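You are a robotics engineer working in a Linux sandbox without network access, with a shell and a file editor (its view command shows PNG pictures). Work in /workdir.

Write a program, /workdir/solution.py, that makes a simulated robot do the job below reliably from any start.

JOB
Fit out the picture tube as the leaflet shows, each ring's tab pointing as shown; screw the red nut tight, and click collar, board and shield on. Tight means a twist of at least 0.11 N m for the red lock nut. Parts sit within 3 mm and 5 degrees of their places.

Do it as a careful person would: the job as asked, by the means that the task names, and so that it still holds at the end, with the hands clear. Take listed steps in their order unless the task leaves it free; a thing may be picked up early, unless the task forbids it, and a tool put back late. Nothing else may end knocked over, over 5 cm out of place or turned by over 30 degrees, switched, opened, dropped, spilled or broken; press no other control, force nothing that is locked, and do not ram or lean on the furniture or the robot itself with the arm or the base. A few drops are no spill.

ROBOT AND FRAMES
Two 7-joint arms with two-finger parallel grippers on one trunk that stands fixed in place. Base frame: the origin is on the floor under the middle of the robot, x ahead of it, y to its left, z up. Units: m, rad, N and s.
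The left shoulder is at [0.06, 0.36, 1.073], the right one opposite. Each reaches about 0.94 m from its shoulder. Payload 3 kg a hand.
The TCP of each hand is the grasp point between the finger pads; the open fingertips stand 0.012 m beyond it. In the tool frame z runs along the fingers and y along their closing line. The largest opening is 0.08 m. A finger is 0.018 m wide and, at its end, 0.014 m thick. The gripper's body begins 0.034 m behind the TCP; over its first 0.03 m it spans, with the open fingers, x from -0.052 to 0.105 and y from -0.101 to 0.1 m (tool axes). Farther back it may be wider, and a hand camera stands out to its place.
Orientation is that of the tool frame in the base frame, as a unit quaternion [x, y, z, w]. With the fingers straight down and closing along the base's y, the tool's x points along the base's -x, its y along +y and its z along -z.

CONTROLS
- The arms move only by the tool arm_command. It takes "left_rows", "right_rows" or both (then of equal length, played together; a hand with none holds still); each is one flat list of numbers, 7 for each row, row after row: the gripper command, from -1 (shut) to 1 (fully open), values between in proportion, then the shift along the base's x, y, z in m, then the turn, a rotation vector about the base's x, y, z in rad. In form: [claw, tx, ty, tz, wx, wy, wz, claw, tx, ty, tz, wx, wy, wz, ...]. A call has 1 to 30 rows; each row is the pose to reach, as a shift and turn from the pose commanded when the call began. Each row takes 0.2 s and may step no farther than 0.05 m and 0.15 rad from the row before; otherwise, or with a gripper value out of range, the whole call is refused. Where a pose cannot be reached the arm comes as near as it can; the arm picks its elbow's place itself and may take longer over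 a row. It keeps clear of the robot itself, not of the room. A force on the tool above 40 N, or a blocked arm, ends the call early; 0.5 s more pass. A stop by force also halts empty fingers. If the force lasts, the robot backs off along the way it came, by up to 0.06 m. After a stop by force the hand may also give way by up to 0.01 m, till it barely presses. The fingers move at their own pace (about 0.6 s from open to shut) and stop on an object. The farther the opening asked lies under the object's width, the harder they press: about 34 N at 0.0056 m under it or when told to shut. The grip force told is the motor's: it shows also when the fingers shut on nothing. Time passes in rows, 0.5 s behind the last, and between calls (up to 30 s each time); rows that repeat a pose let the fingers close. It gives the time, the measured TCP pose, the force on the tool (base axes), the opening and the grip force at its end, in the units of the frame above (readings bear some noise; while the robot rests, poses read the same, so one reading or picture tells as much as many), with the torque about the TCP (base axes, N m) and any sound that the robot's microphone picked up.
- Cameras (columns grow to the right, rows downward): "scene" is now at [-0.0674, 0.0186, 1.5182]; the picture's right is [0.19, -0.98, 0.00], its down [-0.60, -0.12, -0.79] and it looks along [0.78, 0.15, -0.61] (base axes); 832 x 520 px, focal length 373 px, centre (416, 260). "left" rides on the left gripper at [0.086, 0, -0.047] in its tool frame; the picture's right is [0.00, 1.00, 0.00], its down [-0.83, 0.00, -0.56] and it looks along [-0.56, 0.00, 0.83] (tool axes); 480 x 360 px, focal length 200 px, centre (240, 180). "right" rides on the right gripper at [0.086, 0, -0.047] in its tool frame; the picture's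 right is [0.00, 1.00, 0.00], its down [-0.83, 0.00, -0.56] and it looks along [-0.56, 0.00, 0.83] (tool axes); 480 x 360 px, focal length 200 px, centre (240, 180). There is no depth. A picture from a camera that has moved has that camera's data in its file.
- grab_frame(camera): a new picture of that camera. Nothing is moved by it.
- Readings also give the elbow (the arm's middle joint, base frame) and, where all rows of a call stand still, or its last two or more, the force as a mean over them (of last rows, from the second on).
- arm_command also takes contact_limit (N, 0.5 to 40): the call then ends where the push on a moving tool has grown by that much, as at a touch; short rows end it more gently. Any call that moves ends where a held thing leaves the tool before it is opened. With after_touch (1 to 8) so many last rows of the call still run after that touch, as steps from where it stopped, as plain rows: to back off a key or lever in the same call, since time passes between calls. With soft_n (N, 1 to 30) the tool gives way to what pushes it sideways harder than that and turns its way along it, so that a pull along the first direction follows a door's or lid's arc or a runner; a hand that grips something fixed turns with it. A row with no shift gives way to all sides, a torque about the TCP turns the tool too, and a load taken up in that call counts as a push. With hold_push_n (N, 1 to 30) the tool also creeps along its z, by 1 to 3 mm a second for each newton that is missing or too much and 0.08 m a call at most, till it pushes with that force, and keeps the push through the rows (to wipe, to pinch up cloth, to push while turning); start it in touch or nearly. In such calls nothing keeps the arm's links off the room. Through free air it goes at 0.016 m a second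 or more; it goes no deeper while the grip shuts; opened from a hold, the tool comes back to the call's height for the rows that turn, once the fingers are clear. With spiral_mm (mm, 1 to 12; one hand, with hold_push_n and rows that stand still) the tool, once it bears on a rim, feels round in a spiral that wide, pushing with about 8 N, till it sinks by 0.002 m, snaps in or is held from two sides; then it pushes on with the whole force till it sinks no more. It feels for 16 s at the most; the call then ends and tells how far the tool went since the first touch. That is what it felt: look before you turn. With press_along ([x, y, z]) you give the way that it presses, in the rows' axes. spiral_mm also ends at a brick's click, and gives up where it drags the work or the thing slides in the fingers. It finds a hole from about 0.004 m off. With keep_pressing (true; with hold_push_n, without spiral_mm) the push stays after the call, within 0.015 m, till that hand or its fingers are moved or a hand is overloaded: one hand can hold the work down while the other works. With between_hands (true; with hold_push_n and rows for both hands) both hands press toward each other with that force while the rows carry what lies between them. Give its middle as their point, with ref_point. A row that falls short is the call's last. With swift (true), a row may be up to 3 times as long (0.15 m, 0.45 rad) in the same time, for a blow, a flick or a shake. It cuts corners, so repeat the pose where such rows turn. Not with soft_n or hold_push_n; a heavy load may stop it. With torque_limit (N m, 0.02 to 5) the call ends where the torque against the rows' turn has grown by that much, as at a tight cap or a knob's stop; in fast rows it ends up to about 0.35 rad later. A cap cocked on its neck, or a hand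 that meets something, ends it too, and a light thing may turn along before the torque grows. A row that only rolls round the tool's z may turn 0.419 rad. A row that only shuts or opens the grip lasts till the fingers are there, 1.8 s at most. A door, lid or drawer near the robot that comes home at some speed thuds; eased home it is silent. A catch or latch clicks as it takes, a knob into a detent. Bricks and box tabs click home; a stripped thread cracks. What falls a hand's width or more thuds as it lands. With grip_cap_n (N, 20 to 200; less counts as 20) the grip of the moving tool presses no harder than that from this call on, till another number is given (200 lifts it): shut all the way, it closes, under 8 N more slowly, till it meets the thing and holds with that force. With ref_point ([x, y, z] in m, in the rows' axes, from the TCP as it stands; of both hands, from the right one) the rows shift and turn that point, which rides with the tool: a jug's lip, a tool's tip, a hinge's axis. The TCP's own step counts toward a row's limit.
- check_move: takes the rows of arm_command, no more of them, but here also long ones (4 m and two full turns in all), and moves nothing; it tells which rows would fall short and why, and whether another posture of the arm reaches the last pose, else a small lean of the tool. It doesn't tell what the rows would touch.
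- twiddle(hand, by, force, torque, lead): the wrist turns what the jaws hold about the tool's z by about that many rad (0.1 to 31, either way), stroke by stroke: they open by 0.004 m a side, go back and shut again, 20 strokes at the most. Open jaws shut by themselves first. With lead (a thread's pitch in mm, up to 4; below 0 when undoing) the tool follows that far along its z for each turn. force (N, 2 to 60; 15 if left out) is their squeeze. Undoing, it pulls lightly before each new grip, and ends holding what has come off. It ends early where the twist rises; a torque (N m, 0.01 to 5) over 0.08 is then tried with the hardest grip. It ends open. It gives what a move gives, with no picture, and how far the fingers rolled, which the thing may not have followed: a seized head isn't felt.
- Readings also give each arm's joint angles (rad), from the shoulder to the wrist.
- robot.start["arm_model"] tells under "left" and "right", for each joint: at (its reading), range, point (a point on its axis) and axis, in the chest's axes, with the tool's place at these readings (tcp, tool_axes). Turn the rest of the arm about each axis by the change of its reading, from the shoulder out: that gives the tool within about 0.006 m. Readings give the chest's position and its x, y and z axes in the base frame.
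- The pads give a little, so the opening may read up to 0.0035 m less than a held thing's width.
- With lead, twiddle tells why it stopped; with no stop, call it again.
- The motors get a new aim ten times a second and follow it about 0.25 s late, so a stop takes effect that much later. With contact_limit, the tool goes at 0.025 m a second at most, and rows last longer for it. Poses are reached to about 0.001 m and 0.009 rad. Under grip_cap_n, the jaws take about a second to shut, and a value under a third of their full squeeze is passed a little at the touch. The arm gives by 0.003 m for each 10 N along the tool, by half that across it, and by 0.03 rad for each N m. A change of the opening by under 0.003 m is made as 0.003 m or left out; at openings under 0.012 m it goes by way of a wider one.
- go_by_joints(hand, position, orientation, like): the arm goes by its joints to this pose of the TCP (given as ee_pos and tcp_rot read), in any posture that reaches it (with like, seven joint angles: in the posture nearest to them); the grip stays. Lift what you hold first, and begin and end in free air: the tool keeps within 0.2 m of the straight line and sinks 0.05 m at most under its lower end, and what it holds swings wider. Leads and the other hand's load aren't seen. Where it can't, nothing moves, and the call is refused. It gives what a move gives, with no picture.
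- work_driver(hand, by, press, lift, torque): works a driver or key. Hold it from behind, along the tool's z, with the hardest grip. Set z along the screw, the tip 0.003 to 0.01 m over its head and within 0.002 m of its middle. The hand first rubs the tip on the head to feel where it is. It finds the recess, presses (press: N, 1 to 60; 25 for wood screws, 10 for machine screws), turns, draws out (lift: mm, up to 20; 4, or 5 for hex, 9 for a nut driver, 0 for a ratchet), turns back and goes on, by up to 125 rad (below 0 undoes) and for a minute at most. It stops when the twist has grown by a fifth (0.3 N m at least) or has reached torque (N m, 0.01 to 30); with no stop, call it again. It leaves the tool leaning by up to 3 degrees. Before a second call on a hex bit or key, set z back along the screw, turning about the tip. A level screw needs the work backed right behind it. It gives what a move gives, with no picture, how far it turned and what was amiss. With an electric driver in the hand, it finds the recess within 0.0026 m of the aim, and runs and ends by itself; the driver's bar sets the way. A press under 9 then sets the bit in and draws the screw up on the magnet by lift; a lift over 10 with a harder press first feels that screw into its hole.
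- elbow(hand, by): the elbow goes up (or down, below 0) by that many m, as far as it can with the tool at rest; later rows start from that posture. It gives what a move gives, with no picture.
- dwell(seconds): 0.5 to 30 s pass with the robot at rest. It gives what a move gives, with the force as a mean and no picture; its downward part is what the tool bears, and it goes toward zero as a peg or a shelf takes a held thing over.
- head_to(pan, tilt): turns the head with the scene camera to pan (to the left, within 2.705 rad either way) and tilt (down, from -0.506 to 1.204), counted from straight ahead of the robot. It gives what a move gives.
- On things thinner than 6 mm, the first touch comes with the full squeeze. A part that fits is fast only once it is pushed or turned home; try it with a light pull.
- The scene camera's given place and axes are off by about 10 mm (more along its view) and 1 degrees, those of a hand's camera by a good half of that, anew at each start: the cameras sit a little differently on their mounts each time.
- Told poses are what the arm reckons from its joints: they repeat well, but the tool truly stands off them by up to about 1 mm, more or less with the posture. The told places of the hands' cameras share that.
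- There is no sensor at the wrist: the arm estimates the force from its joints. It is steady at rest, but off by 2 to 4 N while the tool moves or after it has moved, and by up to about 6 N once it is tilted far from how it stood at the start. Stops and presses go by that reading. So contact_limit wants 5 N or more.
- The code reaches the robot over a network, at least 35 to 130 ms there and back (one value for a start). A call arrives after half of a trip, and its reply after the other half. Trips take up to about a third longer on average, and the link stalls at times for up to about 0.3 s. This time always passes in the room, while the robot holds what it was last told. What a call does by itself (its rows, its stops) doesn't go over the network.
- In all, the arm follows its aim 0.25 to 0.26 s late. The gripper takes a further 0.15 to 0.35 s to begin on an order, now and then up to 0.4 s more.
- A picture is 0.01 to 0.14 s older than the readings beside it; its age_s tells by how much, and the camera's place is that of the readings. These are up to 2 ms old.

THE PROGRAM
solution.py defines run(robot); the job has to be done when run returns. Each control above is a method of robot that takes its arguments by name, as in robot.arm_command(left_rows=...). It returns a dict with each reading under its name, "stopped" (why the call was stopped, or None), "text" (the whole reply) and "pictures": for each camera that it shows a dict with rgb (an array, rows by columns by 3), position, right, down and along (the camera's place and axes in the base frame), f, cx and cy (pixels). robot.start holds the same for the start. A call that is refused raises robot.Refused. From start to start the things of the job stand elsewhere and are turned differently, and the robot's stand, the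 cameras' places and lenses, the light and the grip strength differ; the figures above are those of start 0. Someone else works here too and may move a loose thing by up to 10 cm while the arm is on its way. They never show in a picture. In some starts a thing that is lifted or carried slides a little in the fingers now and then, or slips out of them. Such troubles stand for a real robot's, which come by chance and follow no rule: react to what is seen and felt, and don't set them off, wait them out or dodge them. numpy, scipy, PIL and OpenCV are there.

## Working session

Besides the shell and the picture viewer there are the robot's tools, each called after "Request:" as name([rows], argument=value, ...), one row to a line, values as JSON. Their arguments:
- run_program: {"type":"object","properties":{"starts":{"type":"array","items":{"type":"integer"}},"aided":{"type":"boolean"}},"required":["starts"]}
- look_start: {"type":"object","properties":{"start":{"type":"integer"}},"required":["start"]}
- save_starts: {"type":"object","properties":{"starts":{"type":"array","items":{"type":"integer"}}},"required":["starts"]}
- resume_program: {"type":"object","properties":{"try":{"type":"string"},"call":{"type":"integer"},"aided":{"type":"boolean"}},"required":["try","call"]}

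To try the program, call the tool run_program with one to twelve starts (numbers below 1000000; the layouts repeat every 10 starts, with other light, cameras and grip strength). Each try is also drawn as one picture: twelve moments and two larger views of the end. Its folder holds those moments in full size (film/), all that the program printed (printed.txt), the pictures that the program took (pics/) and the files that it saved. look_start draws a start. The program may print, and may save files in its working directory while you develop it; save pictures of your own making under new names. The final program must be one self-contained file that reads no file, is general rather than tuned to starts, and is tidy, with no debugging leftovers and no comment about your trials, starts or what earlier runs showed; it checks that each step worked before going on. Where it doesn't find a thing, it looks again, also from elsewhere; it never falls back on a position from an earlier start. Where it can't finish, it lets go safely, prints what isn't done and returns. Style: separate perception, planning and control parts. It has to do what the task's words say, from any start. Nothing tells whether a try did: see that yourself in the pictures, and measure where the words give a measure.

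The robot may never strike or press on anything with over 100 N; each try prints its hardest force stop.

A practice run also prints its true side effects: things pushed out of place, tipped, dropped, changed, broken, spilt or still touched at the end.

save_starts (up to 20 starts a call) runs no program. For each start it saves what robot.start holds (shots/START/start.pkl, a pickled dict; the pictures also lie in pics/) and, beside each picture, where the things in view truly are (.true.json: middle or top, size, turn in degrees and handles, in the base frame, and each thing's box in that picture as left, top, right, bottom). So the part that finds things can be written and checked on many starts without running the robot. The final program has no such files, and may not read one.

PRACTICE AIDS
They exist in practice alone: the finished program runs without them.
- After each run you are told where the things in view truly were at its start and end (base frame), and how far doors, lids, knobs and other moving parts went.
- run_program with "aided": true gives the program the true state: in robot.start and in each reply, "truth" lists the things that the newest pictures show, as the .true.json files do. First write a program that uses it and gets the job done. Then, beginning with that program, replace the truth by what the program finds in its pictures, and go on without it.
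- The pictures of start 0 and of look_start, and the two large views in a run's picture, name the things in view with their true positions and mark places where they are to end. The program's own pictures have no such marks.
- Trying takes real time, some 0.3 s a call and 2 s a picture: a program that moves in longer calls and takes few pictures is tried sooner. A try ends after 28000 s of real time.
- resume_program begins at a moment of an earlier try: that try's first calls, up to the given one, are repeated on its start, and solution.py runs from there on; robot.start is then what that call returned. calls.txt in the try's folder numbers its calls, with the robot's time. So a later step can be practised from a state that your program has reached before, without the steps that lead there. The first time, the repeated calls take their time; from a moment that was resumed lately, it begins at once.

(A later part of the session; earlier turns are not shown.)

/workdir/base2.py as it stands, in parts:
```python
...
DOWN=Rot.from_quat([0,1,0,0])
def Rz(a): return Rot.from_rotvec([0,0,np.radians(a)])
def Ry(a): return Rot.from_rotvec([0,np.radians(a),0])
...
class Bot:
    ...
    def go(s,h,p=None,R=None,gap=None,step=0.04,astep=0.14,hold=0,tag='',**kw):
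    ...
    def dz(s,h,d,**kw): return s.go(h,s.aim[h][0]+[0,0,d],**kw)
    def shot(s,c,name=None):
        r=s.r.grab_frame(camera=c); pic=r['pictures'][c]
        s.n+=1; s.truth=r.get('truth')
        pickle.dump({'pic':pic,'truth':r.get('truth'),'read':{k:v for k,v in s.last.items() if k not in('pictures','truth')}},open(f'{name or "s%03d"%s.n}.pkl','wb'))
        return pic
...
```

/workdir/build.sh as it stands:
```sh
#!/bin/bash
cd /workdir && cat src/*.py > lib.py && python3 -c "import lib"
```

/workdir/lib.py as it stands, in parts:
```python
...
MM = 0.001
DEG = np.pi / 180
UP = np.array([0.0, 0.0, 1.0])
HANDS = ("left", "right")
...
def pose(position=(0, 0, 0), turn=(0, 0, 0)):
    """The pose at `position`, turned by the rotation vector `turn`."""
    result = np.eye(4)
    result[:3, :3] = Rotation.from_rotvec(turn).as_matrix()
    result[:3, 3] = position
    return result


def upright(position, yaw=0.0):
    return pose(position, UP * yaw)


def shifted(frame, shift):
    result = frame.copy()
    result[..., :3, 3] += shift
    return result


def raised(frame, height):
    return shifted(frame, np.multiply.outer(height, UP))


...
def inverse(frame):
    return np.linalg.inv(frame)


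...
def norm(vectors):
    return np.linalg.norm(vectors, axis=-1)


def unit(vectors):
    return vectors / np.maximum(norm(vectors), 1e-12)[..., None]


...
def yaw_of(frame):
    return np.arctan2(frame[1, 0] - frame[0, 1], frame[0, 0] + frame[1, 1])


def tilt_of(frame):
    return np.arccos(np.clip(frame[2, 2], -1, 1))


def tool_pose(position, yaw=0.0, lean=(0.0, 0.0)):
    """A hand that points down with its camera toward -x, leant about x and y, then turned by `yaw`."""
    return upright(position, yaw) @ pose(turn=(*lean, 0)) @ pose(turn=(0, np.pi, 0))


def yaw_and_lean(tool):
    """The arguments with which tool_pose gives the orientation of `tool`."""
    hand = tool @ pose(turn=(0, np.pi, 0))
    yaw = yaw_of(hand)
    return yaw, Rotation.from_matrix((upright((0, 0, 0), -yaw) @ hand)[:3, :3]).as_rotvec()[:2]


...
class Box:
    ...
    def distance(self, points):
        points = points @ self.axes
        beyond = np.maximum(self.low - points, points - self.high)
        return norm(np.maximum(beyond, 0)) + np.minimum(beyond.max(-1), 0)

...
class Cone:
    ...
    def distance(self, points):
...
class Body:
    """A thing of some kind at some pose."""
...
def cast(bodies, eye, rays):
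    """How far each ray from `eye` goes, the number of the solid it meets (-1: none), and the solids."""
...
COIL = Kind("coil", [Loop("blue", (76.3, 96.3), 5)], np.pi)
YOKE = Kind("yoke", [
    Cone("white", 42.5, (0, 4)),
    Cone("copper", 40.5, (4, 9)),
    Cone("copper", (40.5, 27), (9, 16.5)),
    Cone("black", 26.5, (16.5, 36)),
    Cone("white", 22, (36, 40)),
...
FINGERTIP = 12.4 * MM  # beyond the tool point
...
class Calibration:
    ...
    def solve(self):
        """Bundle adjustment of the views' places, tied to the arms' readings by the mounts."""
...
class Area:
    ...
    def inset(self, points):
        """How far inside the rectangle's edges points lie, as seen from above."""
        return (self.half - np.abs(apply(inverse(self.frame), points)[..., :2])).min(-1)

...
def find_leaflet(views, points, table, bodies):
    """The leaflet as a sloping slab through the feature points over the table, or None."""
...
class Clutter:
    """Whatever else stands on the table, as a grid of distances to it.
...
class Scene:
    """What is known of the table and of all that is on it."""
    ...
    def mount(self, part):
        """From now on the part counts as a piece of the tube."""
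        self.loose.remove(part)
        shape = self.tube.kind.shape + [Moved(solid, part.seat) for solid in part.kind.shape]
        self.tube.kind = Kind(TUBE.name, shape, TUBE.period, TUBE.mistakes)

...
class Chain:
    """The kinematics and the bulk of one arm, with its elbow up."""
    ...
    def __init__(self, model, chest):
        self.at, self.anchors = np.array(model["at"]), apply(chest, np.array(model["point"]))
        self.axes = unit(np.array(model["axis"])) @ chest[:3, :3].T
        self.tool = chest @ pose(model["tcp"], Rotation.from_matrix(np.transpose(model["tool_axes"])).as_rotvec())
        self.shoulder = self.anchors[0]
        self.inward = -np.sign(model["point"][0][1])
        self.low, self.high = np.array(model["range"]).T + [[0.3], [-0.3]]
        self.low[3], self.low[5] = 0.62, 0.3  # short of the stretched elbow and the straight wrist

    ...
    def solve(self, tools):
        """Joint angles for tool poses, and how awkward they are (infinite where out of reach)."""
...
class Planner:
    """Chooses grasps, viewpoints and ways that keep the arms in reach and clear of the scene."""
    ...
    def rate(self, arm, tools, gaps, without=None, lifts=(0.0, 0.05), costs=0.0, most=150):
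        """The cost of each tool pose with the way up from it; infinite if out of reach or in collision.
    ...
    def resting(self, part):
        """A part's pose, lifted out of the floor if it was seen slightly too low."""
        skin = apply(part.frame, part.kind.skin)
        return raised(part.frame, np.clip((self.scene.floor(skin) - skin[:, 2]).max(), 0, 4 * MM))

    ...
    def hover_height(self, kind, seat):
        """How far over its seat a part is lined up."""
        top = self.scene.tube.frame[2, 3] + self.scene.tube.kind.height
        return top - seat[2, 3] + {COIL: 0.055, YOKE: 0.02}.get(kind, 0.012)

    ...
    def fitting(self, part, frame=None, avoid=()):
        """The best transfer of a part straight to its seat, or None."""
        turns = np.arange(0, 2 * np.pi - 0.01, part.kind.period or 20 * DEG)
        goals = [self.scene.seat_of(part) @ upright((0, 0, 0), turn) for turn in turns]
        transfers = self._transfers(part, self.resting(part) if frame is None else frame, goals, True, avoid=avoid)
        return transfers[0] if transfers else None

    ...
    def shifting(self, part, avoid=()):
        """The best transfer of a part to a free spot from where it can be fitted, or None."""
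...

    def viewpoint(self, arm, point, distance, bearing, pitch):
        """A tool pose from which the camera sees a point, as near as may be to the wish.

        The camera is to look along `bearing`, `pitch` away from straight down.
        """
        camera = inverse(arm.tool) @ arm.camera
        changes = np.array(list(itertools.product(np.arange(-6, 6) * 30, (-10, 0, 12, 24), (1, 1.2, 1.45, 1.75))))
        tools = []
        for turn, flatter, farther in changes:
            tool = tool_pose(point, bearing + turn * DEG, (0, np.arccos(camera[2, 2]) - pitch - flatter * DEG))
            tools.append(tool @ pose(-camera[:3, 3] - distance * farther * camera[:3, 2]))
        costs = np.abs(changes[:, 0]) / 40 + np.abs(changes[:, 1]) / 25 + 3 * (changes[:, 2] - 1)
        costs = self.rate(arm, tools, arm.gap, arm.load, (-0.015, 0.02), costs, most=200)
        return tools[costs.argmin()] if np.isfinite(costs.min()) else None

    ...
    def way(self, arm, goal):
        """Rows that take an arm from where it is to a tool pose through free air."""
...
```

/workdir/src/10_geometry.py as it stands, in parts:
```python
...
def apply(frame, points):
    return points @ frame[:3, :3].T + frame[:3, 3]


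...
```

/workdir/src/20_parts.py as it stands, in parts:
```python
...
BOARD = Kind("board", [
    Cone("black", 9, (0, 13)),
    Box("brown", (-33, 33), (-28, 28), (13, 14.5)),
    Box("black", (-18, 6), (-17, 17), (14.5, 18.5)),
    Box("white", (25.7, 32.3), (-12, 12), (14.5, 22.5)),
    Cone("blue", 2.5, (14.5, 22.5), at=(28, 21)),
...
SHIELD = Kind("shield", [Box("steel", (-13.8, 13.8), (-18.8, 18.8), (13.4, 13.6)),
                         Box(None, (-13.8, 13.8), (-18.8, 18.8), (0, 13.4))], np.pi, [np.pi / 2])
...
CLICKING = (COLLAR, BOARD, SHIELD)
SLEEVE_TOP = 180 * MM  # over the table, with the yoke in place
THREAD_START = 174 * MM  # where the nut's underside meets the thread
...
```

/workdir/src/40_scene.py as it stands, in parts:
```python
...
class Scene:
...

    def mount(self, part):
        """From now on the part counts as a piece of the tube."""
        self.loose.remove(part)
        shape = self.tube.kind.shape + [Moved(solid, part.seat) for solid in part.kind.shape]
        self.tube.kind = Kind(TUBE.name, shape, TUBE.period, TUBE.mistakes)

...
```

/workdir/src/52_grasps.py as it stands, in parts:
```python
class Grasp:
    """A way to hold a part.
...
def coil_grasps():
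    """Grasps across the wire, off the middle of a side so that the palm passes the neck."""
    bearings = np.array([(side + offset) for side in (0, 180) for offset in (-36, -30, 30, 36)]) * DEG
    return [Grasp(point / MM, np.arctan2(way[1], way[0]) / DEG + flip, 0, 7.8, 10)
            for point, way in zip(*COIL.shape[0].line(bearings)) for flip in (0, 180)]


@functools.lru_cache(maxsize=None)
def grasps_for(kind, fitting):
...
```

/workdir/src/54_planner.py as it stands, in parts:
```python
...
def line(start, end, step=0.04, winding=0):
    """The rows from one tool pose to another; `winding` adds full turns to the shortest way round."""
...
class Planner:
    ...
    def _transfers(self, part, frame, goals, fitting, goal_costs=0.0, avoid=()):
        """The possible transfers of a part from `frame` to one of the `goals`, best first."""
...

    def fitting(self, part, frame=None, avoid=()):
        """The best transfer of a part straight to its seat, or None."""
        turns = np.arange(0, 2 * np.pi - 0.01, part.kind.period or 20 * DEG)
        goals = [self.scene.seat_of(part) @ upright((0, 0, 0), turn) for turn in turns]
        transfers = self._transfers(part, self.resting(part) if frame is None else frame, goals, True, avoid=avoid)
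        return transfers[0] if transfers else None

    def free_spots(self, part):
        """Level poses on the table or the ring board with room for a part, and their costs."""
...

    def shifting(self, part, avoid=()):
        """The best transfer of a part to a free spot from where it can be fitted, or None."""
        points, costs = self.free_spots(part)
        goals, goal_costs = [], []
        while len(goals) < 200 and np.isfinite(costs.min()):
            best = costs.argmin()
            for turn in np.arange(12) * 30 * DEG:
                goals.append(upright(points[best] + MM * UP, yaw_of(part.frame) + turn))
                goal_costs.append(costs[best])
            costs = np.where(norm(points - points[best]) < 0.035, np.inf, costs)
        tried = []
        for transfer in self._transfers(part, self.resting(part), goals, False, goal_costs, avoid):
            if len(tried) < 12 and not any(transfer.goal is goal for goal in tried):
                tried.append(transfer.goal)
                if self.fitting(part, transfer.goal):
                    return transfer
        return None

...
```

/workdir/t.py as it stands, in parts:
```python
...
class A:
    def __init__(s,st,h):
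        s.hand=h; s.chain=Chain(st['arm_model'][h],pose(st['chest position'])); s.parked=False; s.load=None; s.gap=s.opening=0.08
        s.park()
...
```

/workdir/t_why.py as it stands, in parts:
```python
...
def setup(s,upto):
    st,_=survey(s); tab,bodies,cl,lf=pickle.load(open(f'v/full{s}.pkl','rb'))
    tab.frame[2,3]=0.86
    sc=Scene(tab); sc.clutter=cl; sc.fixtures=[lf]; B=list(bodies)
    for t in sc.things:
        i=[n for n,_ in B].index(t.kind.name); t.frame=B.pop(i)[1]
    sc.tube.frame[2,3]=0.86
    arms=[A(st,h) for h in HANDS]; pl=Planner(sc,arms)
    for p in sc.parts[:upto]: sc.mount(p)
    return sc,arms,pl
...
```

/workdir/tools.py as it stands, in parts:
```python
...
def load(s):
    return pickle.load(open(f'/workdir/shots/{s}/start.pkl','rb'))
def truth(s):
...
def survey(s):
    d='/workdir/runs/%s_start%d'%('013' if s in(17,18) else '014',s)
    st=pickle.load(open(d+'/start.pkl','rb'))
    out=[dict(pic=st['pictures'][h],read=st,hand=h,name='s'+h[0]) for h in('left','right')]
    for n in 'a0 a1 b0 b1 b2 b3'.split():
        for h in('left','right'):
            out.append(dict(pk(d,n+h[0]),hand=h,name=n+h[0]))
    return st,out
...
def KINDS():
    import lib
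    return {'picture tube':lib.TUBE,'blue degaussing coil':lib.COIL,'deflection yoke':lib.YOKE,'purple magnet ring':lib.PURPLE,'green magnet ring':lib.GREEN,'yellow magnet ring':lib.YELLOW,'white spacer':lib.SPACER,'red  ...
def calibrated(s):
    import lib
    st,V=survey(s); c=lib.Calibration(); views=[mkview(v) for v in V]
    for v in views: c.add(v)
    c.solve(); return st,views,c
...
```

View /workdir/v/top.png

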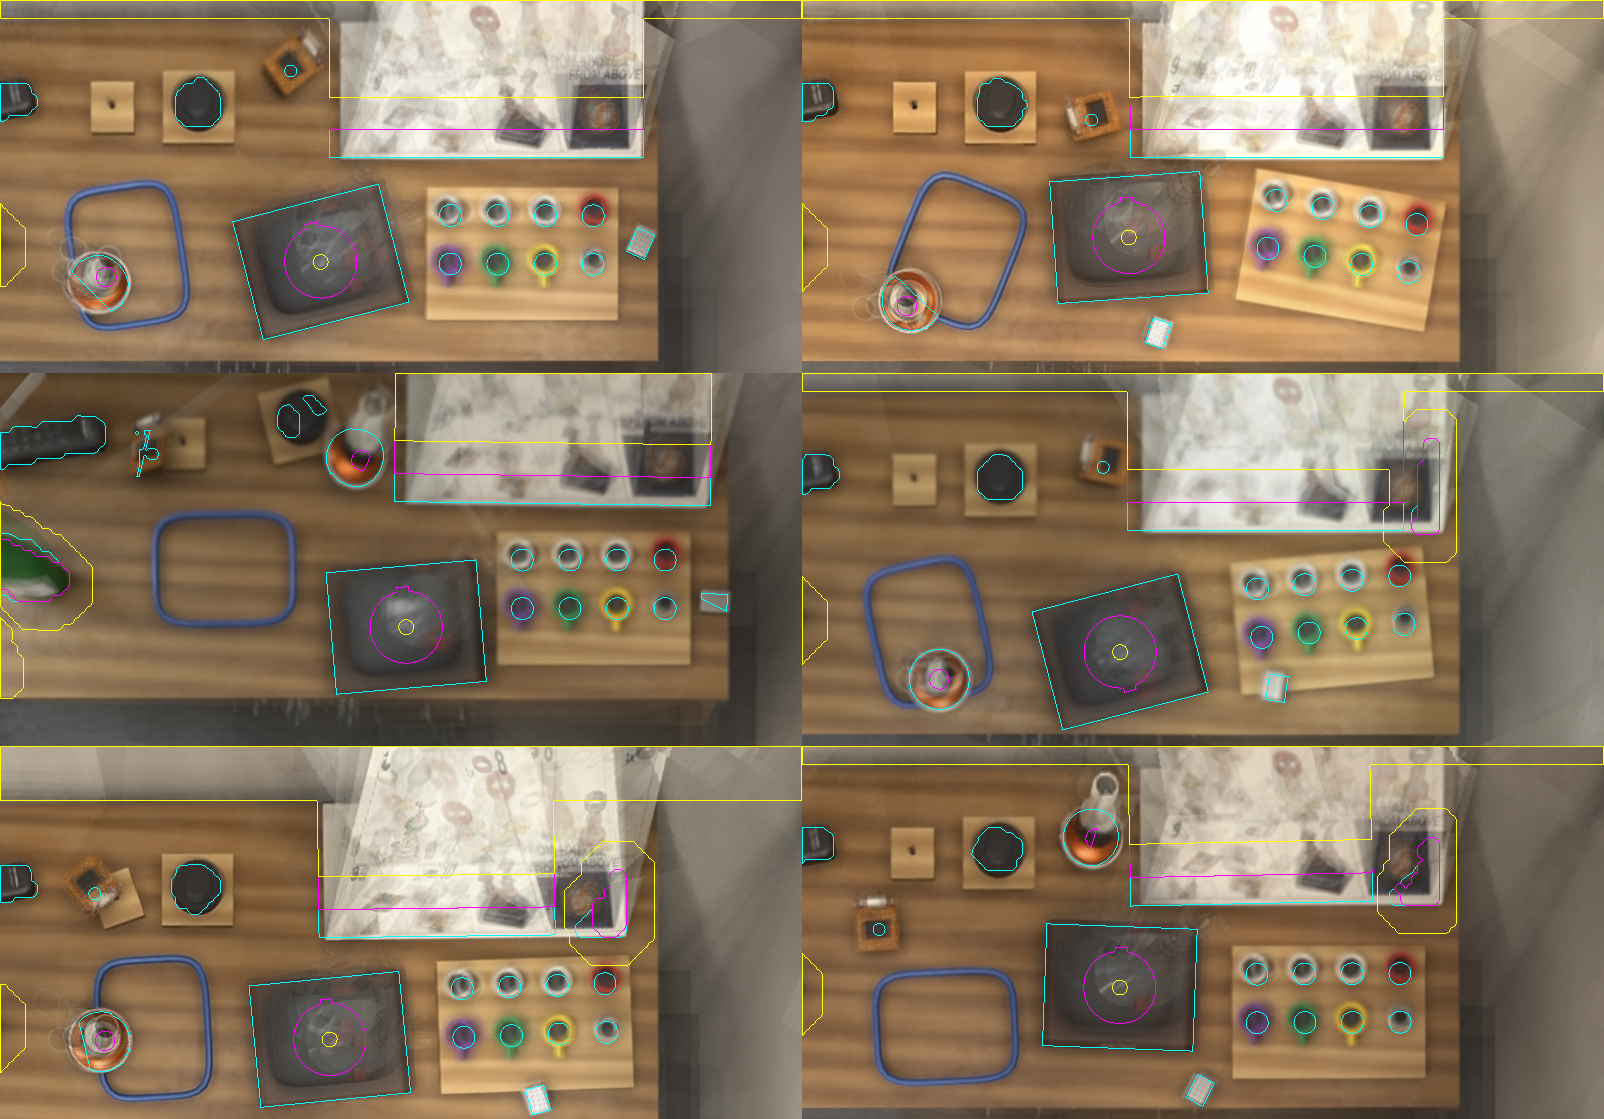

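```bash
cd /workdir; python3 - <<'E'
from tools import *
for s in (0,1,2,3,4):
    for t in truth(s):
        if any(k in t['name'] for k in('neck board','rest','leaflet','card','sheet','tube')): print(s,t['name'],t['centre'],t['size'],t['yaw'],t['tilt'])
E
cp base2.py solution.py; cat >> solution.py <<'E'
def run(robot):
    b=Bot(robot); L='left'
    def board():
        b.shot(L); t=[t for t in b.truth if 'neck board' in t['name']][0]; print('   T',t['centre'],t['yaw'],t['tilt']); return np.array(t['centre'])
    def extra(): print('   X',[l[:130] for l in b.last['text'].split('\n') if not l.startswith(('left','right_','chest','head'))], b.last['left_ee_pos'], b.last['left_contact_force'])
    b.go(L,[0.62,0.42,1.1],Rz(-90)*DOWN,gap=0)
    R=Rz(-172)*Ry(45)*DOWN
    b.go(L,[0.74,0.46,1.0],R); c=board()
    for a,mode,way in((0.004,'push',-172),(0.0,'push',-172),(0.004,'pos',-172),(0.004,'push',8)):
        u=Rz(way).apply([1,0,0])
        edge=R.apply([-0.009,0,0.0124]); e2=R.apply([0.009,0,0.0124]); edge=edge if edge[2]<e2[2] else e2
        p=np.r_[c[:2],0.8785]-a*u-edge
        b.go(L,p+[0,0,0.03],R); b.go(L,p+[0,0,-0.004],contact_limit=6,step=0.003,tag='touch'); print('aimed',p); board()
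        if mode=='push':
            b.go(L,b.aim[L][0]+0.035*u,step=0.004,hold_push_n=8,press_along=[0,0,-1],tag='drag'); extra()
        else:
            b.go(L,b.aim[L][0]+0.035*u,step=0.004,tag='drag')
        board(); b.dz(L,0.05); c=board()
E
```

```text
0 picture tube [0.695, 0.164, 0.968] [0.212, 0.172, 0.216] -76.0 0
0 brown neck board [0.962, 0.206, 0.871] [0.056, 0.066, 0.023] 37.0 0
1 picture tube [0.728, 0.195, 0.968] [0.212, 0.172, 0.216] -94.0 0
1 brown neck board [0.827, 0.472, 0.871] [0.056, 0.066, 0.023] 143.0 0
1 leaflet [0.936, -0.075, 0.993] [0.42, 0.193, 0.265] -90.0 0
2 picture tube [0.729, 0.155, 0.968] [0.212, 0.172, 0.216] -86.0 0
2 brown neck board [0.893, 0.208, 0.871] [0.056, 0.066, 0.023] -165.0 0
3 picture tube [0.705, 0.044, 0.968] [0.212, 0.172, 0.216] -85.0 0
3 brown neck board [0.946, 0.4, 0.875] [0.056, 0.066, 0.023] 87.0 21
4 picture tube [0.671, 0.167, 0.968] [0.212, 0.172, 0.216] 105.0 0
4 brown neck board [0.931, 0.191, 0.871] [0.056, 0.066, 0.023] 169.0 0
4 yoke rest [0.91, 0.335, 0.87] [0.1, 0.1, 0.021] -90.0 0
```

Request:
run_program(starts=[1], aided=true)

```text
start 1: the program ran to its end; ended at 36 s after 31 calls; force stops 0; side effects: none; picture: runs/016_start1/film.png
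truly, at the start (base frame, m): picture tube middle [0.728, 0.195, 0.968], turned -94.0 degrees; blue degaussing coil middle [0.674, 0.44, 0.865], turned 84.0 degrees; deflection yoke middle [0.704, 0.483, 0.898], turned -58.0 degrees; purple magnet ring middle [0.672, 0.016, 0.878], turned -86.0 degrees; white spacer middle [0.747, 0.021, 0.878], turned -86.0 degrees; green magnet ring middle [0.677, -0.051, 0.878], turned -86.0 degrees; white spacer middle [0.752, -0.045, 0.878], turned -86.0 degrees; yellow magnet ring middle [0.681, -0.117, 0.878], turned -86.0 degrees; white spacer middle [0.756, -0.112, 0.878], turned -86.0 degrees; red lock nut middle [0.761, -0.179, 0.88], turned 4.0 degrees; steel neck collar middle [0.693, -0.183, 0.88], turned 4.0 degrees; brown neck board middle [0.827, 0.472, 0.871], turned 143.0 degrees; tin shield middle [0.588, -0.262, 0.867], turned -68.0 degrees; ring board middle [0.699, -0.082, 0.869], turned -86.0 degrees; leaflet middle [0.936, -0.075, 0.993], turned -90.0 degrees
truly, at the end (base frame, m): picture tube middle [0.728, 0.195, 0.968], turned -94.0 degrees; blue degaussing coil middle [0.671, 0.443, 0.865], turned 85.0 degrees; deflection yoke middle [0.65, 0.49, 0.898], turned -72.0 degrees; purple magnet ring middle [0.672, 0.016, 0.878], turned -86.0 degrees; white spacer middle [0.747, 0.021, 0.878], turned -86.0 degrees; green magnet ring middle [0.677, -0.051, 0.878], turned -86.0 degrees; white spacer middle [0.752, -0.045, 0.878], turned -86.0 degrees; yellow magnet ring middle [0.681, -0.117, 0.878], turned -86.0 degrees; white spacer middle [0.756, -0.112, 0.878], turned -86.0 degrees; red lock nut middle [0.761, -0.179, 0.88], turned 4.0 degrees; steel neck collar middle [0.693, -0.183, 0.88], turned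 4.0 degrees; brown neck board middle [0.804, 0.468, 0.871], turned 144.0 degrees; tin shield middle [0.588, -0.262, 0.867], turned -68.0 degrees; board rest middle [0.91, 0.455, 0.868], turned -90.0 degrees; yoke rest middle [0.91, 0.335, 0.87], turned -90.0 degrees; small spray bottle middle [0.72, 0.65, 0.972], turned 90.0 degrees
truly, parts that move: small spray bottle trigger turns from 0 (shut) to 20 (open) degrees: -0 at the start, -0 to -0 on the way, -0 at the end
   T [0.827, 0.472, 0.871] 143.0 0
l touch err[ 0.4 -0.1  4.2] [0.829  0.4721 0.8938] F [1.7, 2.3, 1.5] gap 0.0 28.7 ["stopped in row 12 (left hand): the force on the tool changed by as much as was asked; the commanded pose now lies on the row's line, as far along as t"]
aimed [0.82858031 0.4722221  0.89363209]
   T [0.827, 0.472, 0.871] 143.0 0
l drag err[ 0.4  0.2 -0.3] [0.7947 0.4674 0.8935] F [6.7, 0.5, 7.8] gap 0.0 28.6 []
   X ['time: 12.9'] [0.7947, 0.4674, 0.8935] [6.7, 0.5, 7.8]
   T [0.794, 0.467, 0.871] 143.0 0
l  err[-1.2 -0.4 -5.9] [0.7935 0.467  0.9376] F [1.0, 1.6, 0.5] gap 0.0 28.5 []
   T [0.793, 0.467, 0.871] 143.0 0
l touch err[0.9 0.  5.9] [0.7915 0.4667 0.8955] F [2.6, 2.5, 2.3] gap 0.0 28.8 ["stopped in row 12 (left hand): the force on the tool changed by as much as was asked; the commanded pose now lies on the row's line, as far along as t"]
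aimed [0.79061923 0.46666541 0.89363209]
   T [0.793, 0.467, 0.871] 143.0 0
l drag err[-0.2  0.2 -2. ] [0.7566 0.462  0.8935] F [3.6, 2.5, 7.2] gap 0.0 28.9 []
   X ['time: 20.2'] [0.7566, 0.462, 0.8935] [3.6, 2.5, 7.2]
   T [0.773, 0.465, 0.871] 143.0 0
l  err[-0.8  0.1 -3. ] [0.7558 0.4621 0.9405] F [3.1, 0.5, -0.6] gap 0.0 28.8 []
   T [0.773, 0.465, 0.871] 143.0 0
l touch err[ 0.3 -0.1  4. ] [0.7749 0.4651 0.8936] F [1.6, 1.1, 2.2] gap 0.0 28.8 ["stopped in row 12 (left hand): the force on the tool changed by as much as was asked; the commanded pose now lies on the row's line, as far along as t"]
aimed [0.77458031 0.4652221  0.89363209]
   T [0.773, 0.465, 0.871] 143.0 0
l drag err[-0.   0.2  0.9] [0.7402 0.4604 0.8945] F [4.1, 0.9, 2.5] gap 0.0 28.4 []
   T [0.771, 0.464, 0.871] 144.0 0
   T [0.771, 0.464, 0.871] 144.0 0
l touch err[0.  0.4 4.2] [0.7647 0.4635 0.8938] F [2.7, 1.1, 0.6] gap 0.0 28.7 ["stopped in row 12 (left hand): the force on the tool changed by as much as was asked; the commanded pose now lies on the row's line, as far along as t"]
aimed [0.76465816 0.46310871 0.89363209]
   T [0.771, 0.464, 0.871] 144.0 0
l drag err[-0.4 -0.6 -0.2] [0.799  0.4678 0.8936] F [0.9, 1.1, 7.3] gap 0.0 28.6 []
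   X ['time: 35.0'] [0.799, 0.4678, 0.8936] [0.9, 1.1, 7.3]
   T [0.804, 0.468, 0.871] 144.0 0
l  err[ 0.9  0.3 -4.7] [0.7999 0.4681 0.9389] F [2.2, -0.8, -0.8] gap 0.0 28.5 []
   T [0.804, 0.468, 0.871] 144.0 0
```

```bash
cd /workdir
cat > t_full.py <<'E'
from tools import *
import lib,time,sys
from lib import *
for s in map(int,sys.argv[1:]):
    st,views,c=calibrated(s); tab,bodies,cl,lf=pickle.load(open(f'v/full{s}.pkl','rb'))
    N={k.name:k for k in KINDS().values()}; B=[Body(N[n],f) for n,f in bodies]
    lf=find_leaflet(views,c.points,tab,B); cl=Clutter(views,tab,B+[lf])
    print(s,(lf.kind.shape[0].high-lf.kind.shape[0].low)[0],apply(lf.frame,np.array([[lf.kind.shape[0].low[0],0,0],[lf.kind.shape[0].high[0],0,0]])).round(3).tolist(),round(tilt_of(lf.frame)/DEG))
    pickle.dump((tab,bodies,cl,lf),open(f'v/full{s}.pkl','wb'))
E
export OMP_NUM_THREADS=1; (python3 t_full.py 10 11 12 13 14 > /tmp/a.txt 2>&1 & python3 t_full.py 15 16 17 18 19 >/tmp/b.txt 2>&1; wait); cat /tmp/a.txt /tmp/b.txt
python3 - <<'E'
p='/workdir/src/54_planner.py'; s=open(p).read()
new='''    def awkwardness(self, part, points):
        """How hard a part would be to take at these points of the table: far off, or hemmed in."""
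        stretch = np.min([norm(points[:, :2] - arm.chain.shoulder[:2]) for arm in self.arms], 0)
        room = self.scene.distance(points + 0.055 * UP, part, 0.2)
        return 30 * np.maximum(stretch - 0.74, 0) + 8 * np.maximum(1 - room / 0.13, 0) ** 2

    def dragging(self, part):
        """An arm and the tool poses with which its shut fingertips slide a part to an easier place, or None."""
        frame = self.resting(part)
        reach, index, _ = cast([Body(part.kind, frame)], apply(frame, UP), -frame[None, :3, 2])
        if index[0] < 0:
            return None
        site, foot = apply(frame, UP * (1 - reach[0])), np.r_[frame[:2, 3], self.scene.table.level]
        shifts = np.array([length * upright((0, 0, 0), bearing * DEG)[:3, 0]
                           for length in (0.02, 0.035, 0.05, 0.07, 0.1, 0.13) for bearing in range(0, 360, 12)])
        track = foot + np.multiply.outer(np.linspace(0, 1, 9), shifts)
        room = self.scene.distance(track.reshape(-1, 3) + 8 * MM * UP, part).reshape(track.shape[:2])
        gain = self.awkwardness(part, foot[None]) - self.awkwardness(part, track[-1])
        useful = (gain > 0.3) & (room.min(0) > min(0.9 * part.kind.radius, room[0, 0] - 2 * MM))
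        useful &= self.scene.table.inset(track[-1]) > part.kind.radius
        best, best_cost = None, np.inf
        for arm in self.arms:
            starts = self.rate(arm, shifted(PRESSES, site), 0.0, part, (0.0, 0.04), most=700)
            options = [(i, j, turn * DEG) for i in np.argsort(starts)[:6] if np.isfinite(starts[i])
                       for j in np.flatnonzero(useful) for turn in (0, -20, 20, -40, 40)]

            def slide(option, shares):
                press, shift, turn = PRESSES[option[0]], shifts[option[1]], option[2]
                return [upright(site + k * shift - 4 * MM * unit(shift), k * turn) @ press for k in shares]
            costs = np.array([starts[i] - 2 * gain[j] + abs(turn) for i, j, turn in options])
            for share in (1.0, 0.5, 0.25, 0.75) if options else ():
                tools = [slide(option, [share])[0] for option in options]
                costs = np.maximum(costs, self.rate(arm, tools, 0.0, part, (0.0,), costs, most=700) * 0.25 + 0.75 * costs)
            if options and costs.min() < best_cost:
                option, best_cost = options[costs.argmin()], costs.min()
                best = arm, slide(option, np.linspace(0, 1, max(int(norm(shifts[option[1]]) / (5 * MM)), 8)))
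        return best

    def viewpoint('''
s=s.replace("    def viewpoint(",new); open(p,'w').write(s)
p='/workdir/src/52_grasps.py'; s=open(p).read()
s=s.rstrip('\n')+'''


def press_pose(yaw, lean):
    """The pose of the shut hand with the lowest part of its fingertips at the origin."""
    tool = tool_pose((0, 0, 0), yaw, lean)
    return tool @ pose((*np.sign(tool[2, :2].round(6)) * (8 * MM, 12 * MM), -FINGERTIP))


PRESSES = np.array([press_pose(yaw * DEG, np.array([side, lean]) * DEG) for yaw in range(0, 360, 10)
                    for lean in (0, -14, 14, -28, 28, 35, 42, 49) for side in (0, -8, 8, -16, 16, -24, 24)])


'''
open(p,'w').write(s)
p='/workdir/src/50_kinematics.py'; s=open(p).read()
s=s.replace("[[0.3], [-0.3]]","[[0.2], [-0.2]]"); open(p,'w').write(s)
E
cat > t_plan.py <<'E'
from tools import *
import lib,time,sys
from lib import *
np.set_printoptions(precision=3,suppress=True,linewidth=200)
class A:
    def __init__(s,st,h):
        s.hand=h; s.chain=Chain(st['arm_model'][h],pose(st['chest position'])); s.parked=False; s.load=None; s.gap=s.opening=0.08
        s.park()
    def park(s): s.put(tool_pose(np.r_[s.chain.shoulder[:2]+[0.34,0],1.19]))
    def put(s,T): s.aim=s.tool=T; s.joints=s.chain.solve(T[None])[0][0]
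for s in map(int,sys.argv[1:]):
    st,_=survey(s); tab,bodies,cl,lf=pickle.load(open(f'v/full{s}.pkl','rb'))
    tab.frame[2,3]=0.86
    sc=Scene(tab); sc.clutter=cl; sc.fixtures=[lf]; B=list(bodies)
    for t in sc.things:
        i=[n for n,_ in B].index(t.kind.name); t.frame=B.pop(i)[1]
    sc.tube.frame[2,3]=0.86
    arms=[A(st,h) for h in HANDS]; pl=Planner(sc,arms); out=[]; t0=time.time(); rows=0
    def take(a):
        for o in arms:
            if o is not a: o.park(); o.parked=True
        a.parked=False
    def go(a,T,tag):
        global rows
        try: rows+=len(pl.way(a,T))
        except Failed: out.append(tag)
    def sim(p,t,fit):
        a=t.arm; take(a); a.gap=a.opening=t.grasp.opening
        T=p.frame@t.grasp.approach; go(a,raised(T,0.05),'NOWAY1')
        a.put(raised(T,0.09 if p.kind is COIL else 0.05)); a.load=p; a.grip=inverse(t.grasp.tool); a.gap=a.opening=t.grasp.width
        G=raised(t.goal@t.grasp.tool,pl.hover_height(p.kind,t.goal) if fit else 0.04); go(a,G,'NOWAY2')
        a.put(raised(G,0.02)); a.load=None; p.frame=t.goal
    def near(p):
        for _ in range(5):
            if pl.fitting(p): return True
            r=pl.shifting(p)
            d=pl.dragging(p) if r is None or r.cost>6 else None
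            if d:
                a,T=d; take(a); a.gap=a.opening=0; go(a,raised(T[0],0.04),'NOWAY3'); a.put(raised(T[-1],0.04))
                y,l=yaw_and_lean(T[0]); tip=lambda T: apply(T,UP*FINGERTIP)
                p.frame=upright(np.r_[(p.frame[:3,3]+tip(T[-1])-tip(T[0]))[:2],0.86],yaw_of(p.frame))
                out.append('<%s drag %d,%d,%d>%d @%.3f,%.3f>'%(p.kind.name,y/DEG,*l/DEG,yaw_and_lean(T[-1])[0]/DEG,*p.frame[:2,3]))
            elif r:
                out.append('[%s %s%d/%.1f@%.2f,%.2f]'%(p.kind.name,r.arm.hand[0],round(r.grasp.lean/DEG),r.cost,*r.goal[:2,3])); sim(p,r,False)
            else: return False
    for p in list(sc.parts):
        if p.kind is COIL and not pl.fitting(p):
            y=sc.parts[1]; r=pl.shifting(y); out.append('[yoke %s]'%(r and r.goal[:2,3])); r and sim(y,r,False)
        if p.kind in(YOKE,PURPLE): near(sc.parts[10])
        if not near(p): out.append(p.kind.name+' NONE'); sc.mount(p); continue
        t=pl.fitting(p)
        out.append('%s:%s%d/%.1f'%(p.kind.name[:3],t.arm.hand[0],round(t.grasp.lean/DEG),t.cost)); sim(p,t,True); sc.mount(p)
    print(s,round(time.time()-t0),rows,' '.join(out))
E
./build.sh; (python3 t_plan.py 10 11 12 13 14 > /tmp/a.txt 2>&1 & python3 t_plan.py 15 16 17 18 19 >/tmp/b.txt 2>&1; wait); cat /tmp/a.txt /tmp/b.txt
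```

```text
10 0.43200000000000005 [[0.837, 0.147, 0.861], [0.836, -0.285, 0.861]] 60
11 0.42400000000000004 [[0.837, 0.14, 0.86], [0.837, -0.284, 0.86]] 60
12 0.432 [[0.836, 0.145, 0.86], [0.836, -0.287, 0.86]] 60
13 0.432 [[0.876, 0.053, 0.86], [0.87, -0.379, 0.86]] 60
14 0.43200000000000005 [[0.839, 0.149, 0.865], [0.838, -0.283, 0.865]] 60
15 0.42 [[0.844, 0.15, 0.86], [0.833, -0.27, 0.86]] 60
16 0.42400000000000004 [[0.788, 0.162, 0.86], [0.793, -0.262, 0.86]] 60
17 0.42000000000000004 [[0.68, -0.423, 0.861], [0.394, -0.73, 0.861]] 60
18 0.424 [[0.815, 0.173, 0.861], [0.831, -0.251, 0.861]] 60
19 0.43200000000000005 [[0.832, 0.148, 0.86], [0.841, -0.284, 0.86]] 60
10 13 474 coi:l0/0.5 <board drag 119,-24,48>79 @0.861,0.198> [board l-25/5.4@0.79,0.38] yok:l0/1.9 pur:l18/1.3 spa:l25/1.7 gre:l18/1.2 spa:l18/1.2 yel:l18/1.4 spa:l18/1.1 [nut r0/1.3@0.64,-0.06] nut:l0/1.0 col:l-18/2.9 boa:l0/0.2 <shield drag 80,15,-14>80 @0.594,-0.258> [shield l-10/2.0@0.74,0.36] shi:l0/1.2
11 9 401 [yoke [0.668 0.454]] coil NONE yok:l0/1.8 pur:l18/1.4 spa:l18/1.1 gre:l18/1.1 spa:l18/1.2 yel:l18/1.3 spa:l18/1.1 nut:l25/2.5 col:l-10/2.1 boa:l0/0.3 [shield l-10/1.5@0.63,-0.03] shi:l0/1.1
12 10 413 coi:l0/1.2 <board drag 59,-24,13>59 @0.828,0.319> [board l0/0.4@0.79,0.36] yok:l0/1.8 pur:l-18/1.3 spa:l32/2.3 NOWAY2 gre:l18/1.2 spa:l-18/1.5 yel:l-18/1.4 spa:l-18/1.1 [nut r0/0.9@0.61,-0.04] nut:l0/1.0 col:l-18/3.2 boa:l0/0.2 shi:l0/2.5
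13 10 403 coi:l0/0.3 <board drag -160,-24,48>-160 @0.817,0.396> NOWAY3 <yoke drag 110,-23,48>110 @0.856,0.210> yok:l-10/2.0 pur:r-18/2.0 spa:r-10/1.9 gre:r-18/1.1 spa:r-10/1.8 yel:r18/1.4 spa:r18/1.1 nut:r-10/1.0 col:r0/1.4 boa:l0/1.2 [shield r-10/3.3@0.65,0.21] shi:l0/1.6
14 11 484 coi:l0/0.6 <board drag 130,0,48>90 @0.807,0.242> [board l-15/0.9@0.79,0.36] yok:l0/2.1 pur:l18/1.4 spa:r18/1.7 gre:r18/1.8 spa:r18/1.2 yel:r-18/1.6 spa:r18/1.2 nut:r-18/1.0 col:r-10/2.6 boa:l0/0.6 shi:l0/1.2
15 10 432 [yoke [0.681 0.389]] coi:l0/2.2 yok:l0/1.8 pur:l18/1.1 spa:r18/1.6 gre:r-18/1.4 spa:r18/1.2 yel:r18/1.6 spa:r-18/1.1 nut:r-18/1.0 col:r-10/2.4 boa:l0/0.9 shi:l0/2.2
16 11 434 coi:l0/0.6 [board l15/0.8@0.72,0.36] yok:l0/2.0 pur:l18/1.3 spa:l18/1.1 gre:l18/1.1 spa:l18/1.3 yel:l18/1.4 spa:l18/1.1 nut:r-10/1.3 col:r-10/2.2 boa:l0/0.6 shi:l0/1.3
17 9 492 coi:r0/0.4 [board r0/3.9@0.73,-0.13] yok:r10/2.1 pur:r18/1.4 spa:r18/1.1 gre:r18/1.2 spa:r18/1.1 yel:r18/1.5 spa:r18/1.1 nut:r10/0.9 col:r10/2.5 boa:r0/0.5 [shield r18/2.7@0.76,-0.19] shi:r0/1.4
18 11 455 coi:l0/0.6 <board drag -150,-8,48>-130 @0.817,0.503> yok:l0/2.2 pur:l18/1.3 spa:r18/1.6 gre:r18/1.6 spa:r18/1.2 yel:r18/1.5 spa:r18/1.2 nut:r-10/1.1 col:r-10/2.2 boa:l0/0.7 NOWAY1 NOWAY2 [shield l18/1.6@0.62,0.33] shi:l0/1.2
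19 9 424 coi:l0/0.4 [yoke l-49/4.8@0.78,0.37] yok:l0/2.0 pur:l18/1.4 spa:l18/1.1 gre:l18/1.1 spa:l18/1.5 yel:l18/1.4 spa:l-10/1.8 nut:l32/3.2 col:l-18/2.8 boa:l0/0.5 shi:l0/1.2
```

```bash
cd /workdir; python3 - <<'E'
p='/workdir/src/54_planner.py'; s=open(p).read()
old=s[s.index("        frame = self.resting(part)\n        reach, index"):s.index("        shifts = np.array([length")]
new='''        if part.kind not in FLAT_TOPS:
            return None
        site, foot = apply(self.resting(part), UP * FLAT_TOPS[part.kind]), np.r_[part.frame[:2, 3], self.scene.table.level]
'''
s=s.replace(old,new)
old=s[s.index("    def shifting("):s.index("    def awkwardness")]
new='''    def shifting(self, part, sake=None, avoid=()):
        """The best transfer of a part to a free spot from where it can be fitted, or None.

        It may be shifted for the `sake` of another part, which then has to be free for fitting.
        """
        points, costs = self.free_spots(part)
        goals, goal_costs = [], []
        while len(goals) < 360 and np.isfinite(costs.min()):
            best = costs.argmin()
            for turn in np.arange(12) * 30 * DEG:
                goals.append(upright(points[best] + MM * UP, yaw_of(part.frame) + turn))
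                goal_costs.append(costs[best])
            costs = np.where(norm(points - points[best]) < 0.025, np.inf, costs)
        frame, tried, found = part.frame, [], []
        for transfer in self._transfers(part, self.resting(part), goals, False, goal_costs, avoid):
            if len(tried) < (8 if found else 40) and not any(transfer.goal is goal for goal in tried):
                tried.append(transfer.goal)
                part.frame = transfer.goal
                sequel = self.fitting(sake or part)
                if sequel:
                    found.append((transfer.cost + sequel.cost, len(found), transfer))
        part.frame = frame
        return min(found)[2] if found else None

'''
s=s.replace(old,new)
s=s.replace('''    def fitting(self, part, frame=None, avoid=()):''','''    def fitting(self, part, avoid=()):''').replace("self.resting(part) if frame is None else frame, goals","self.resting(part), goals")
open(p,'w').write(s)
p='/workdir/src/20_parts.py'; s=open(p).read()
s=s.replace("SLEEVE_TOP =","FLAT_TOPS = {BOARD: 18.5 * MM, SHIELD: 13.6 * MM}  # where fingertips can press on their middles\nSLEEVE_TOP ="); open(p,'w').write(s)
p='/workdir/src/52_grasps.py'; s=open(p).read()
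old=s[s.index("    bearings = np.array([(side"):s.index("@functools")]
new='''    sides = [(side + sign * offset, cost) for side, offsets, cost in
             ((0, (30, 36), 0), (180, (30, 36), 0), (90, (25,), 1.5), (270, (25,), 1.5)) for offset in offsets for sign in (-1, 1)]
    bearings, costs = np.transpose(sides)
    return [Grasp(point / MM, np.arctan2(way[1], way[0]) / DEG + flip, 0, 7.8, 10, cost)
            for point, way, cost in zip(*COIL.shape[0].line(bearings * DEG), costs) for flip in (0, 180)]


'''
s=s.replace(old,new); open(p,'w').write(s)
p='/workdir/src/40_scene.py'; s=open(p).read()
s=s.replace('''    def mount(self''','''    def burdens(self, part):
        """The loose parts that lie on a part or against it."""
        skin = apply(part.frame, part.kind.skin)
        return [other for other in self.loose if other is not part and other.frame is not None
                and other.frame[2, 3] > part.frame[2, 3] - 3 * MM and other.distance(skin, 0.01).min() < 2 * MM]

    def mount(self''')
open(p,'w').write(s)
p='/workdir/t_plan.py'; s=open(p).read()
s=s.replace("if p.kind is COIL and not pl.fitting(p):","if p.kind is COIL and (sc.burdens(p) or not pl.fitting(p)):").replace("r=pl.shifting(y); out.append('[yoke %s]'%(r and r.goal[:2,3]))","r=pl.shifting(y,p); out.append('[yoke%d %s]'%(len(sc.burdens(p)),r and (r.goal[:2,3]-sc.parts[0].frame[:2,3],round(r.cost,1))))")
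s=s.replace("except Failed: out.append(tag)","except Failed: out.append(tag); pickle.dump((a.hand,a.aim,T,a.gap,len(sc.loose),[(t.frame) for t in sc.parts],a.load and sc.parts.index(a.load),getattr(a,'grip',None)),open(f'v/noway{s}{tag}.pkl','wb'))")
open(p,'w').write(s)
E
export OMP_NUM_THREADS=1; ./build.sh; (python3 t_plan.py 10 11 12 13 14 > /tmp/a.txt 2>&1 & python3 t_plan.py 15 16 17 18 19 >/tmp/b.txt 2>&1; wait); cat /tmp/a.txt /tmp/b.txt; python3 t_why.py "[(11,0,0),(15,0,0)]"
```

```text
10 17 450 coi:l0/0.5 <board drag 119,-24,48>79 @0.861,0.198> [board l-25/5.4@0.79,0.38] yok:l0/1.9 pur:l18/1.3 spa:l25/1.7 gre:l18/1.2 spa:l18/1.2 yel:l18/1.4 spa:l18/1.1 [nut r0/1.3@0.64,-0.06] nut:l0/1.0 col:l-18/2.9 boa:l0/0.2 <shield drag 80,15,-14>80 @0.594,-0.258> [shield l-10/2.0@0.79,0.35] NOWAY2 shi:l0/1.1
11 10 392 [yoke0 None] coil NONE yok:l0/1.8 pur:l18/1.4 spa:l18/1.1 gre:l18/1.1 spa:l18/1.2 yel:l18/1.3 spa:l18/1.1 nut:l25/2.5 col:l-10/2.1 boa:l0/0.3 [shield l-10/1.5@0.63,-0.03] shi:l0/1.1
12 14 413 coi:l0/1.2 <board drag 59,-24,13>59 @0.828,0.319> [board l0/0.4@0.79,0.36] yok:l0/1.8 pur:l-18/1.3 spa:l32/2.3 NOWAY2 gre:l18/1.2 spa:l-18/1.5 yel:l-18/1.4 spa:l-18/1.1 [nut r0/0.9@0.61,-0.04] nut:l0/1.0 col:l-18/3.2 boa:l0/0.2 shi:l0/2.5
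13 10 436 coi:l0/0.3 <board drag -160,-24,48>-160 @0.817,0.396> [yoke l-49/6.7@0.76,0.24] yok:l0/1.8 pur:r-18/2.0 spa:r-10/1.9 gre:r-18/1.1 spa:r-10/1.8 yel:r18/1.4 spa:r18/1.1 nut:r-10/1.0 col:r0/1.4 boa:l0/1.2 [shield r-18/3.0@0.65,0.24] shi:l0/1.6
14 11 491 coi:l0/0.6 <board drag 130,0,48>90 @0.807,0.242> [board l-15/1.0@0.76,0.37] yok:l0/2.1 pur:l18/1.4 spa:r18/1.7 gre:r18/1.8 spa:r18/1.2 yel:r-18/1.6 spa:r18/1.2 nut:r-18/1.0 col:r-10/2.6 boa:l0/0.5 shi:l0/1.2
15 11 438 [yoke0 (array([0.023, 0.013]), np.float64(0.3))] coi:l0/0.4 yok:l0/1.8 pur:l18/1.1 spa:r18/1.6 gre:r-18/1.4 spa:r18/1.2 yel:r18/1.6 spa:r-18/1.1 nut:r-18/1.0 col:r-10/2.4 boa:l0/0.9 shi:l0/2.2
16 12 436 coi:l0/0.6 [board l15/0.8@0.74,0.36] yok:l0/2.0 pur:l18/1.3 spa:l18/1.1 gre:l18/1.1 spa:l18/1.3 yel:l18/1.4 spa:l18/1.1 nut:r-10/1.3 col:r-10/2.2 boa:l0/0.5 shi:l0/1.3
17 10 426 coi:r0/0.4 [board r15/3.9@0.73,-0.13] NOWAY1 yok:r10/2.1 pur:r18/1.4 spa:r18/1.1 gre:r18/1.2 spa:r18/1.1 yel:r18/1.5 spa:r18/1.1 nut:r10/0.9 col:r10/2.5 boa:r0/0.4 [shield r18/2.7@0.70,-0.12] shi:r0/1.1
18 12 455 coi:l0/0.6 <board drag -150,-8,48>-130 @0.817,0.503> yok:l0/2.2 pur:l18/1.3 spa:r18/1.6 gre:r18/1.6 spa:r18/1.2 yel:r18/1.5 spa:r18/1.2 nut:r-10/1.1 col:r-10/2.2 boa:l0/0.7 NOWAY1 NOWAY2 [shield l18/1.6@0.62,0.33] shi:l0/1.2
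19 9 424 coi:l0/0.4 [yoke l-49/4.8@0.78,0.37] yok:l0/2.0 pur:l18/1.4 spa:l18/1.1 gre:l18/1.1 spa:l18/1.5 yel:l18/1.4 spa:l-10/1.8 nut:l32/3.2 col:l-18/2.8 boa:l0/0.5 shi:l0/1.2
== 11 coil [0.674 0.44  0.859] 174 0
left reach 23 of 24
    (92, 0, [76.0, 44.0, 5.0], np.float64(0.0)) -0.9 ('over', 0, np.int64(126), array([-0.009,  0.014,  0.012,  0.   ]), array([0.619, 0.393, 0.859]), 'yoke', np.float64(0.078))
    (272, 0, [76.0, 44.0, 5.0], np.float64(0.0)) -0.9 ('over', 0, np.int64(117), array([ 0.009, -0.014,  0.012,  0.   ]), array([0.619, 0.393, 0.859]), 'yoke', np.float64(0.078))
    (95, 0, [75.0, 55.0, 5.0], np.float64(0.0)) -0.9 ('over', 0, np.int64(126), array([-0.009,  0.014,  0.012,  0.   ]), array([0.62 , 0.383, 0.859]), 'tube', np.float64(0.083))
    (275, 0, [75.0, 55.0, 5.0], np.float64(0.0)) -0.9 ('over', 0, np.int64(117), array([ 0.009, -0.014,  0.012,  0.   ]), array([0.62 , 0.383, 0.859]), 'tube', np.float64(0.083))
right reach 0 of 24
spots 0
== 15 coil [0.688 0.391 0.859] 84 0
left reach 23 of 24
    (-88, 0, [-76.0, -44.0, 5.0], np.float64(0.0)) -0.4 ('over', 0, np.int64(126), array([-0.009,  0.014,  0.012,  0.   ]), array([0.734, 0.336, 0.86 ]), 'yoke', np.float64(0.047))
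    (92, 0, [-76.0, -44.0, 5.0], np.float64(0.0)) -0.4 ('over', 0, np.int64(117), array([ 0.009, -0.014,  0.012,  0.   ]), array([0.734, 0.336, 0.86 ]), 'yoke', np.float64(0.047))
    (95, 0, [-75.0, -55.0, 5.0], np.float64(0.0)) -0.4 ('over', 0, np.int64(138), array([0.009, 0.014, 0.012, 0.   ]), array([0.743, 0.284, 0.86 ]), 'tube', np.float64(0.07))
    (-85, 0, [-75.0, -55.0, 5.0], np.float64(0.0)) -0.4 ('over', 0, np.int64(105), array([-0.009, -0.014,  0.012,  0.   ]), array([0.743, 0.284, 0.86 ]), 'tube', np.float64(0.07))
right reach 0 of 24
spots 0
```

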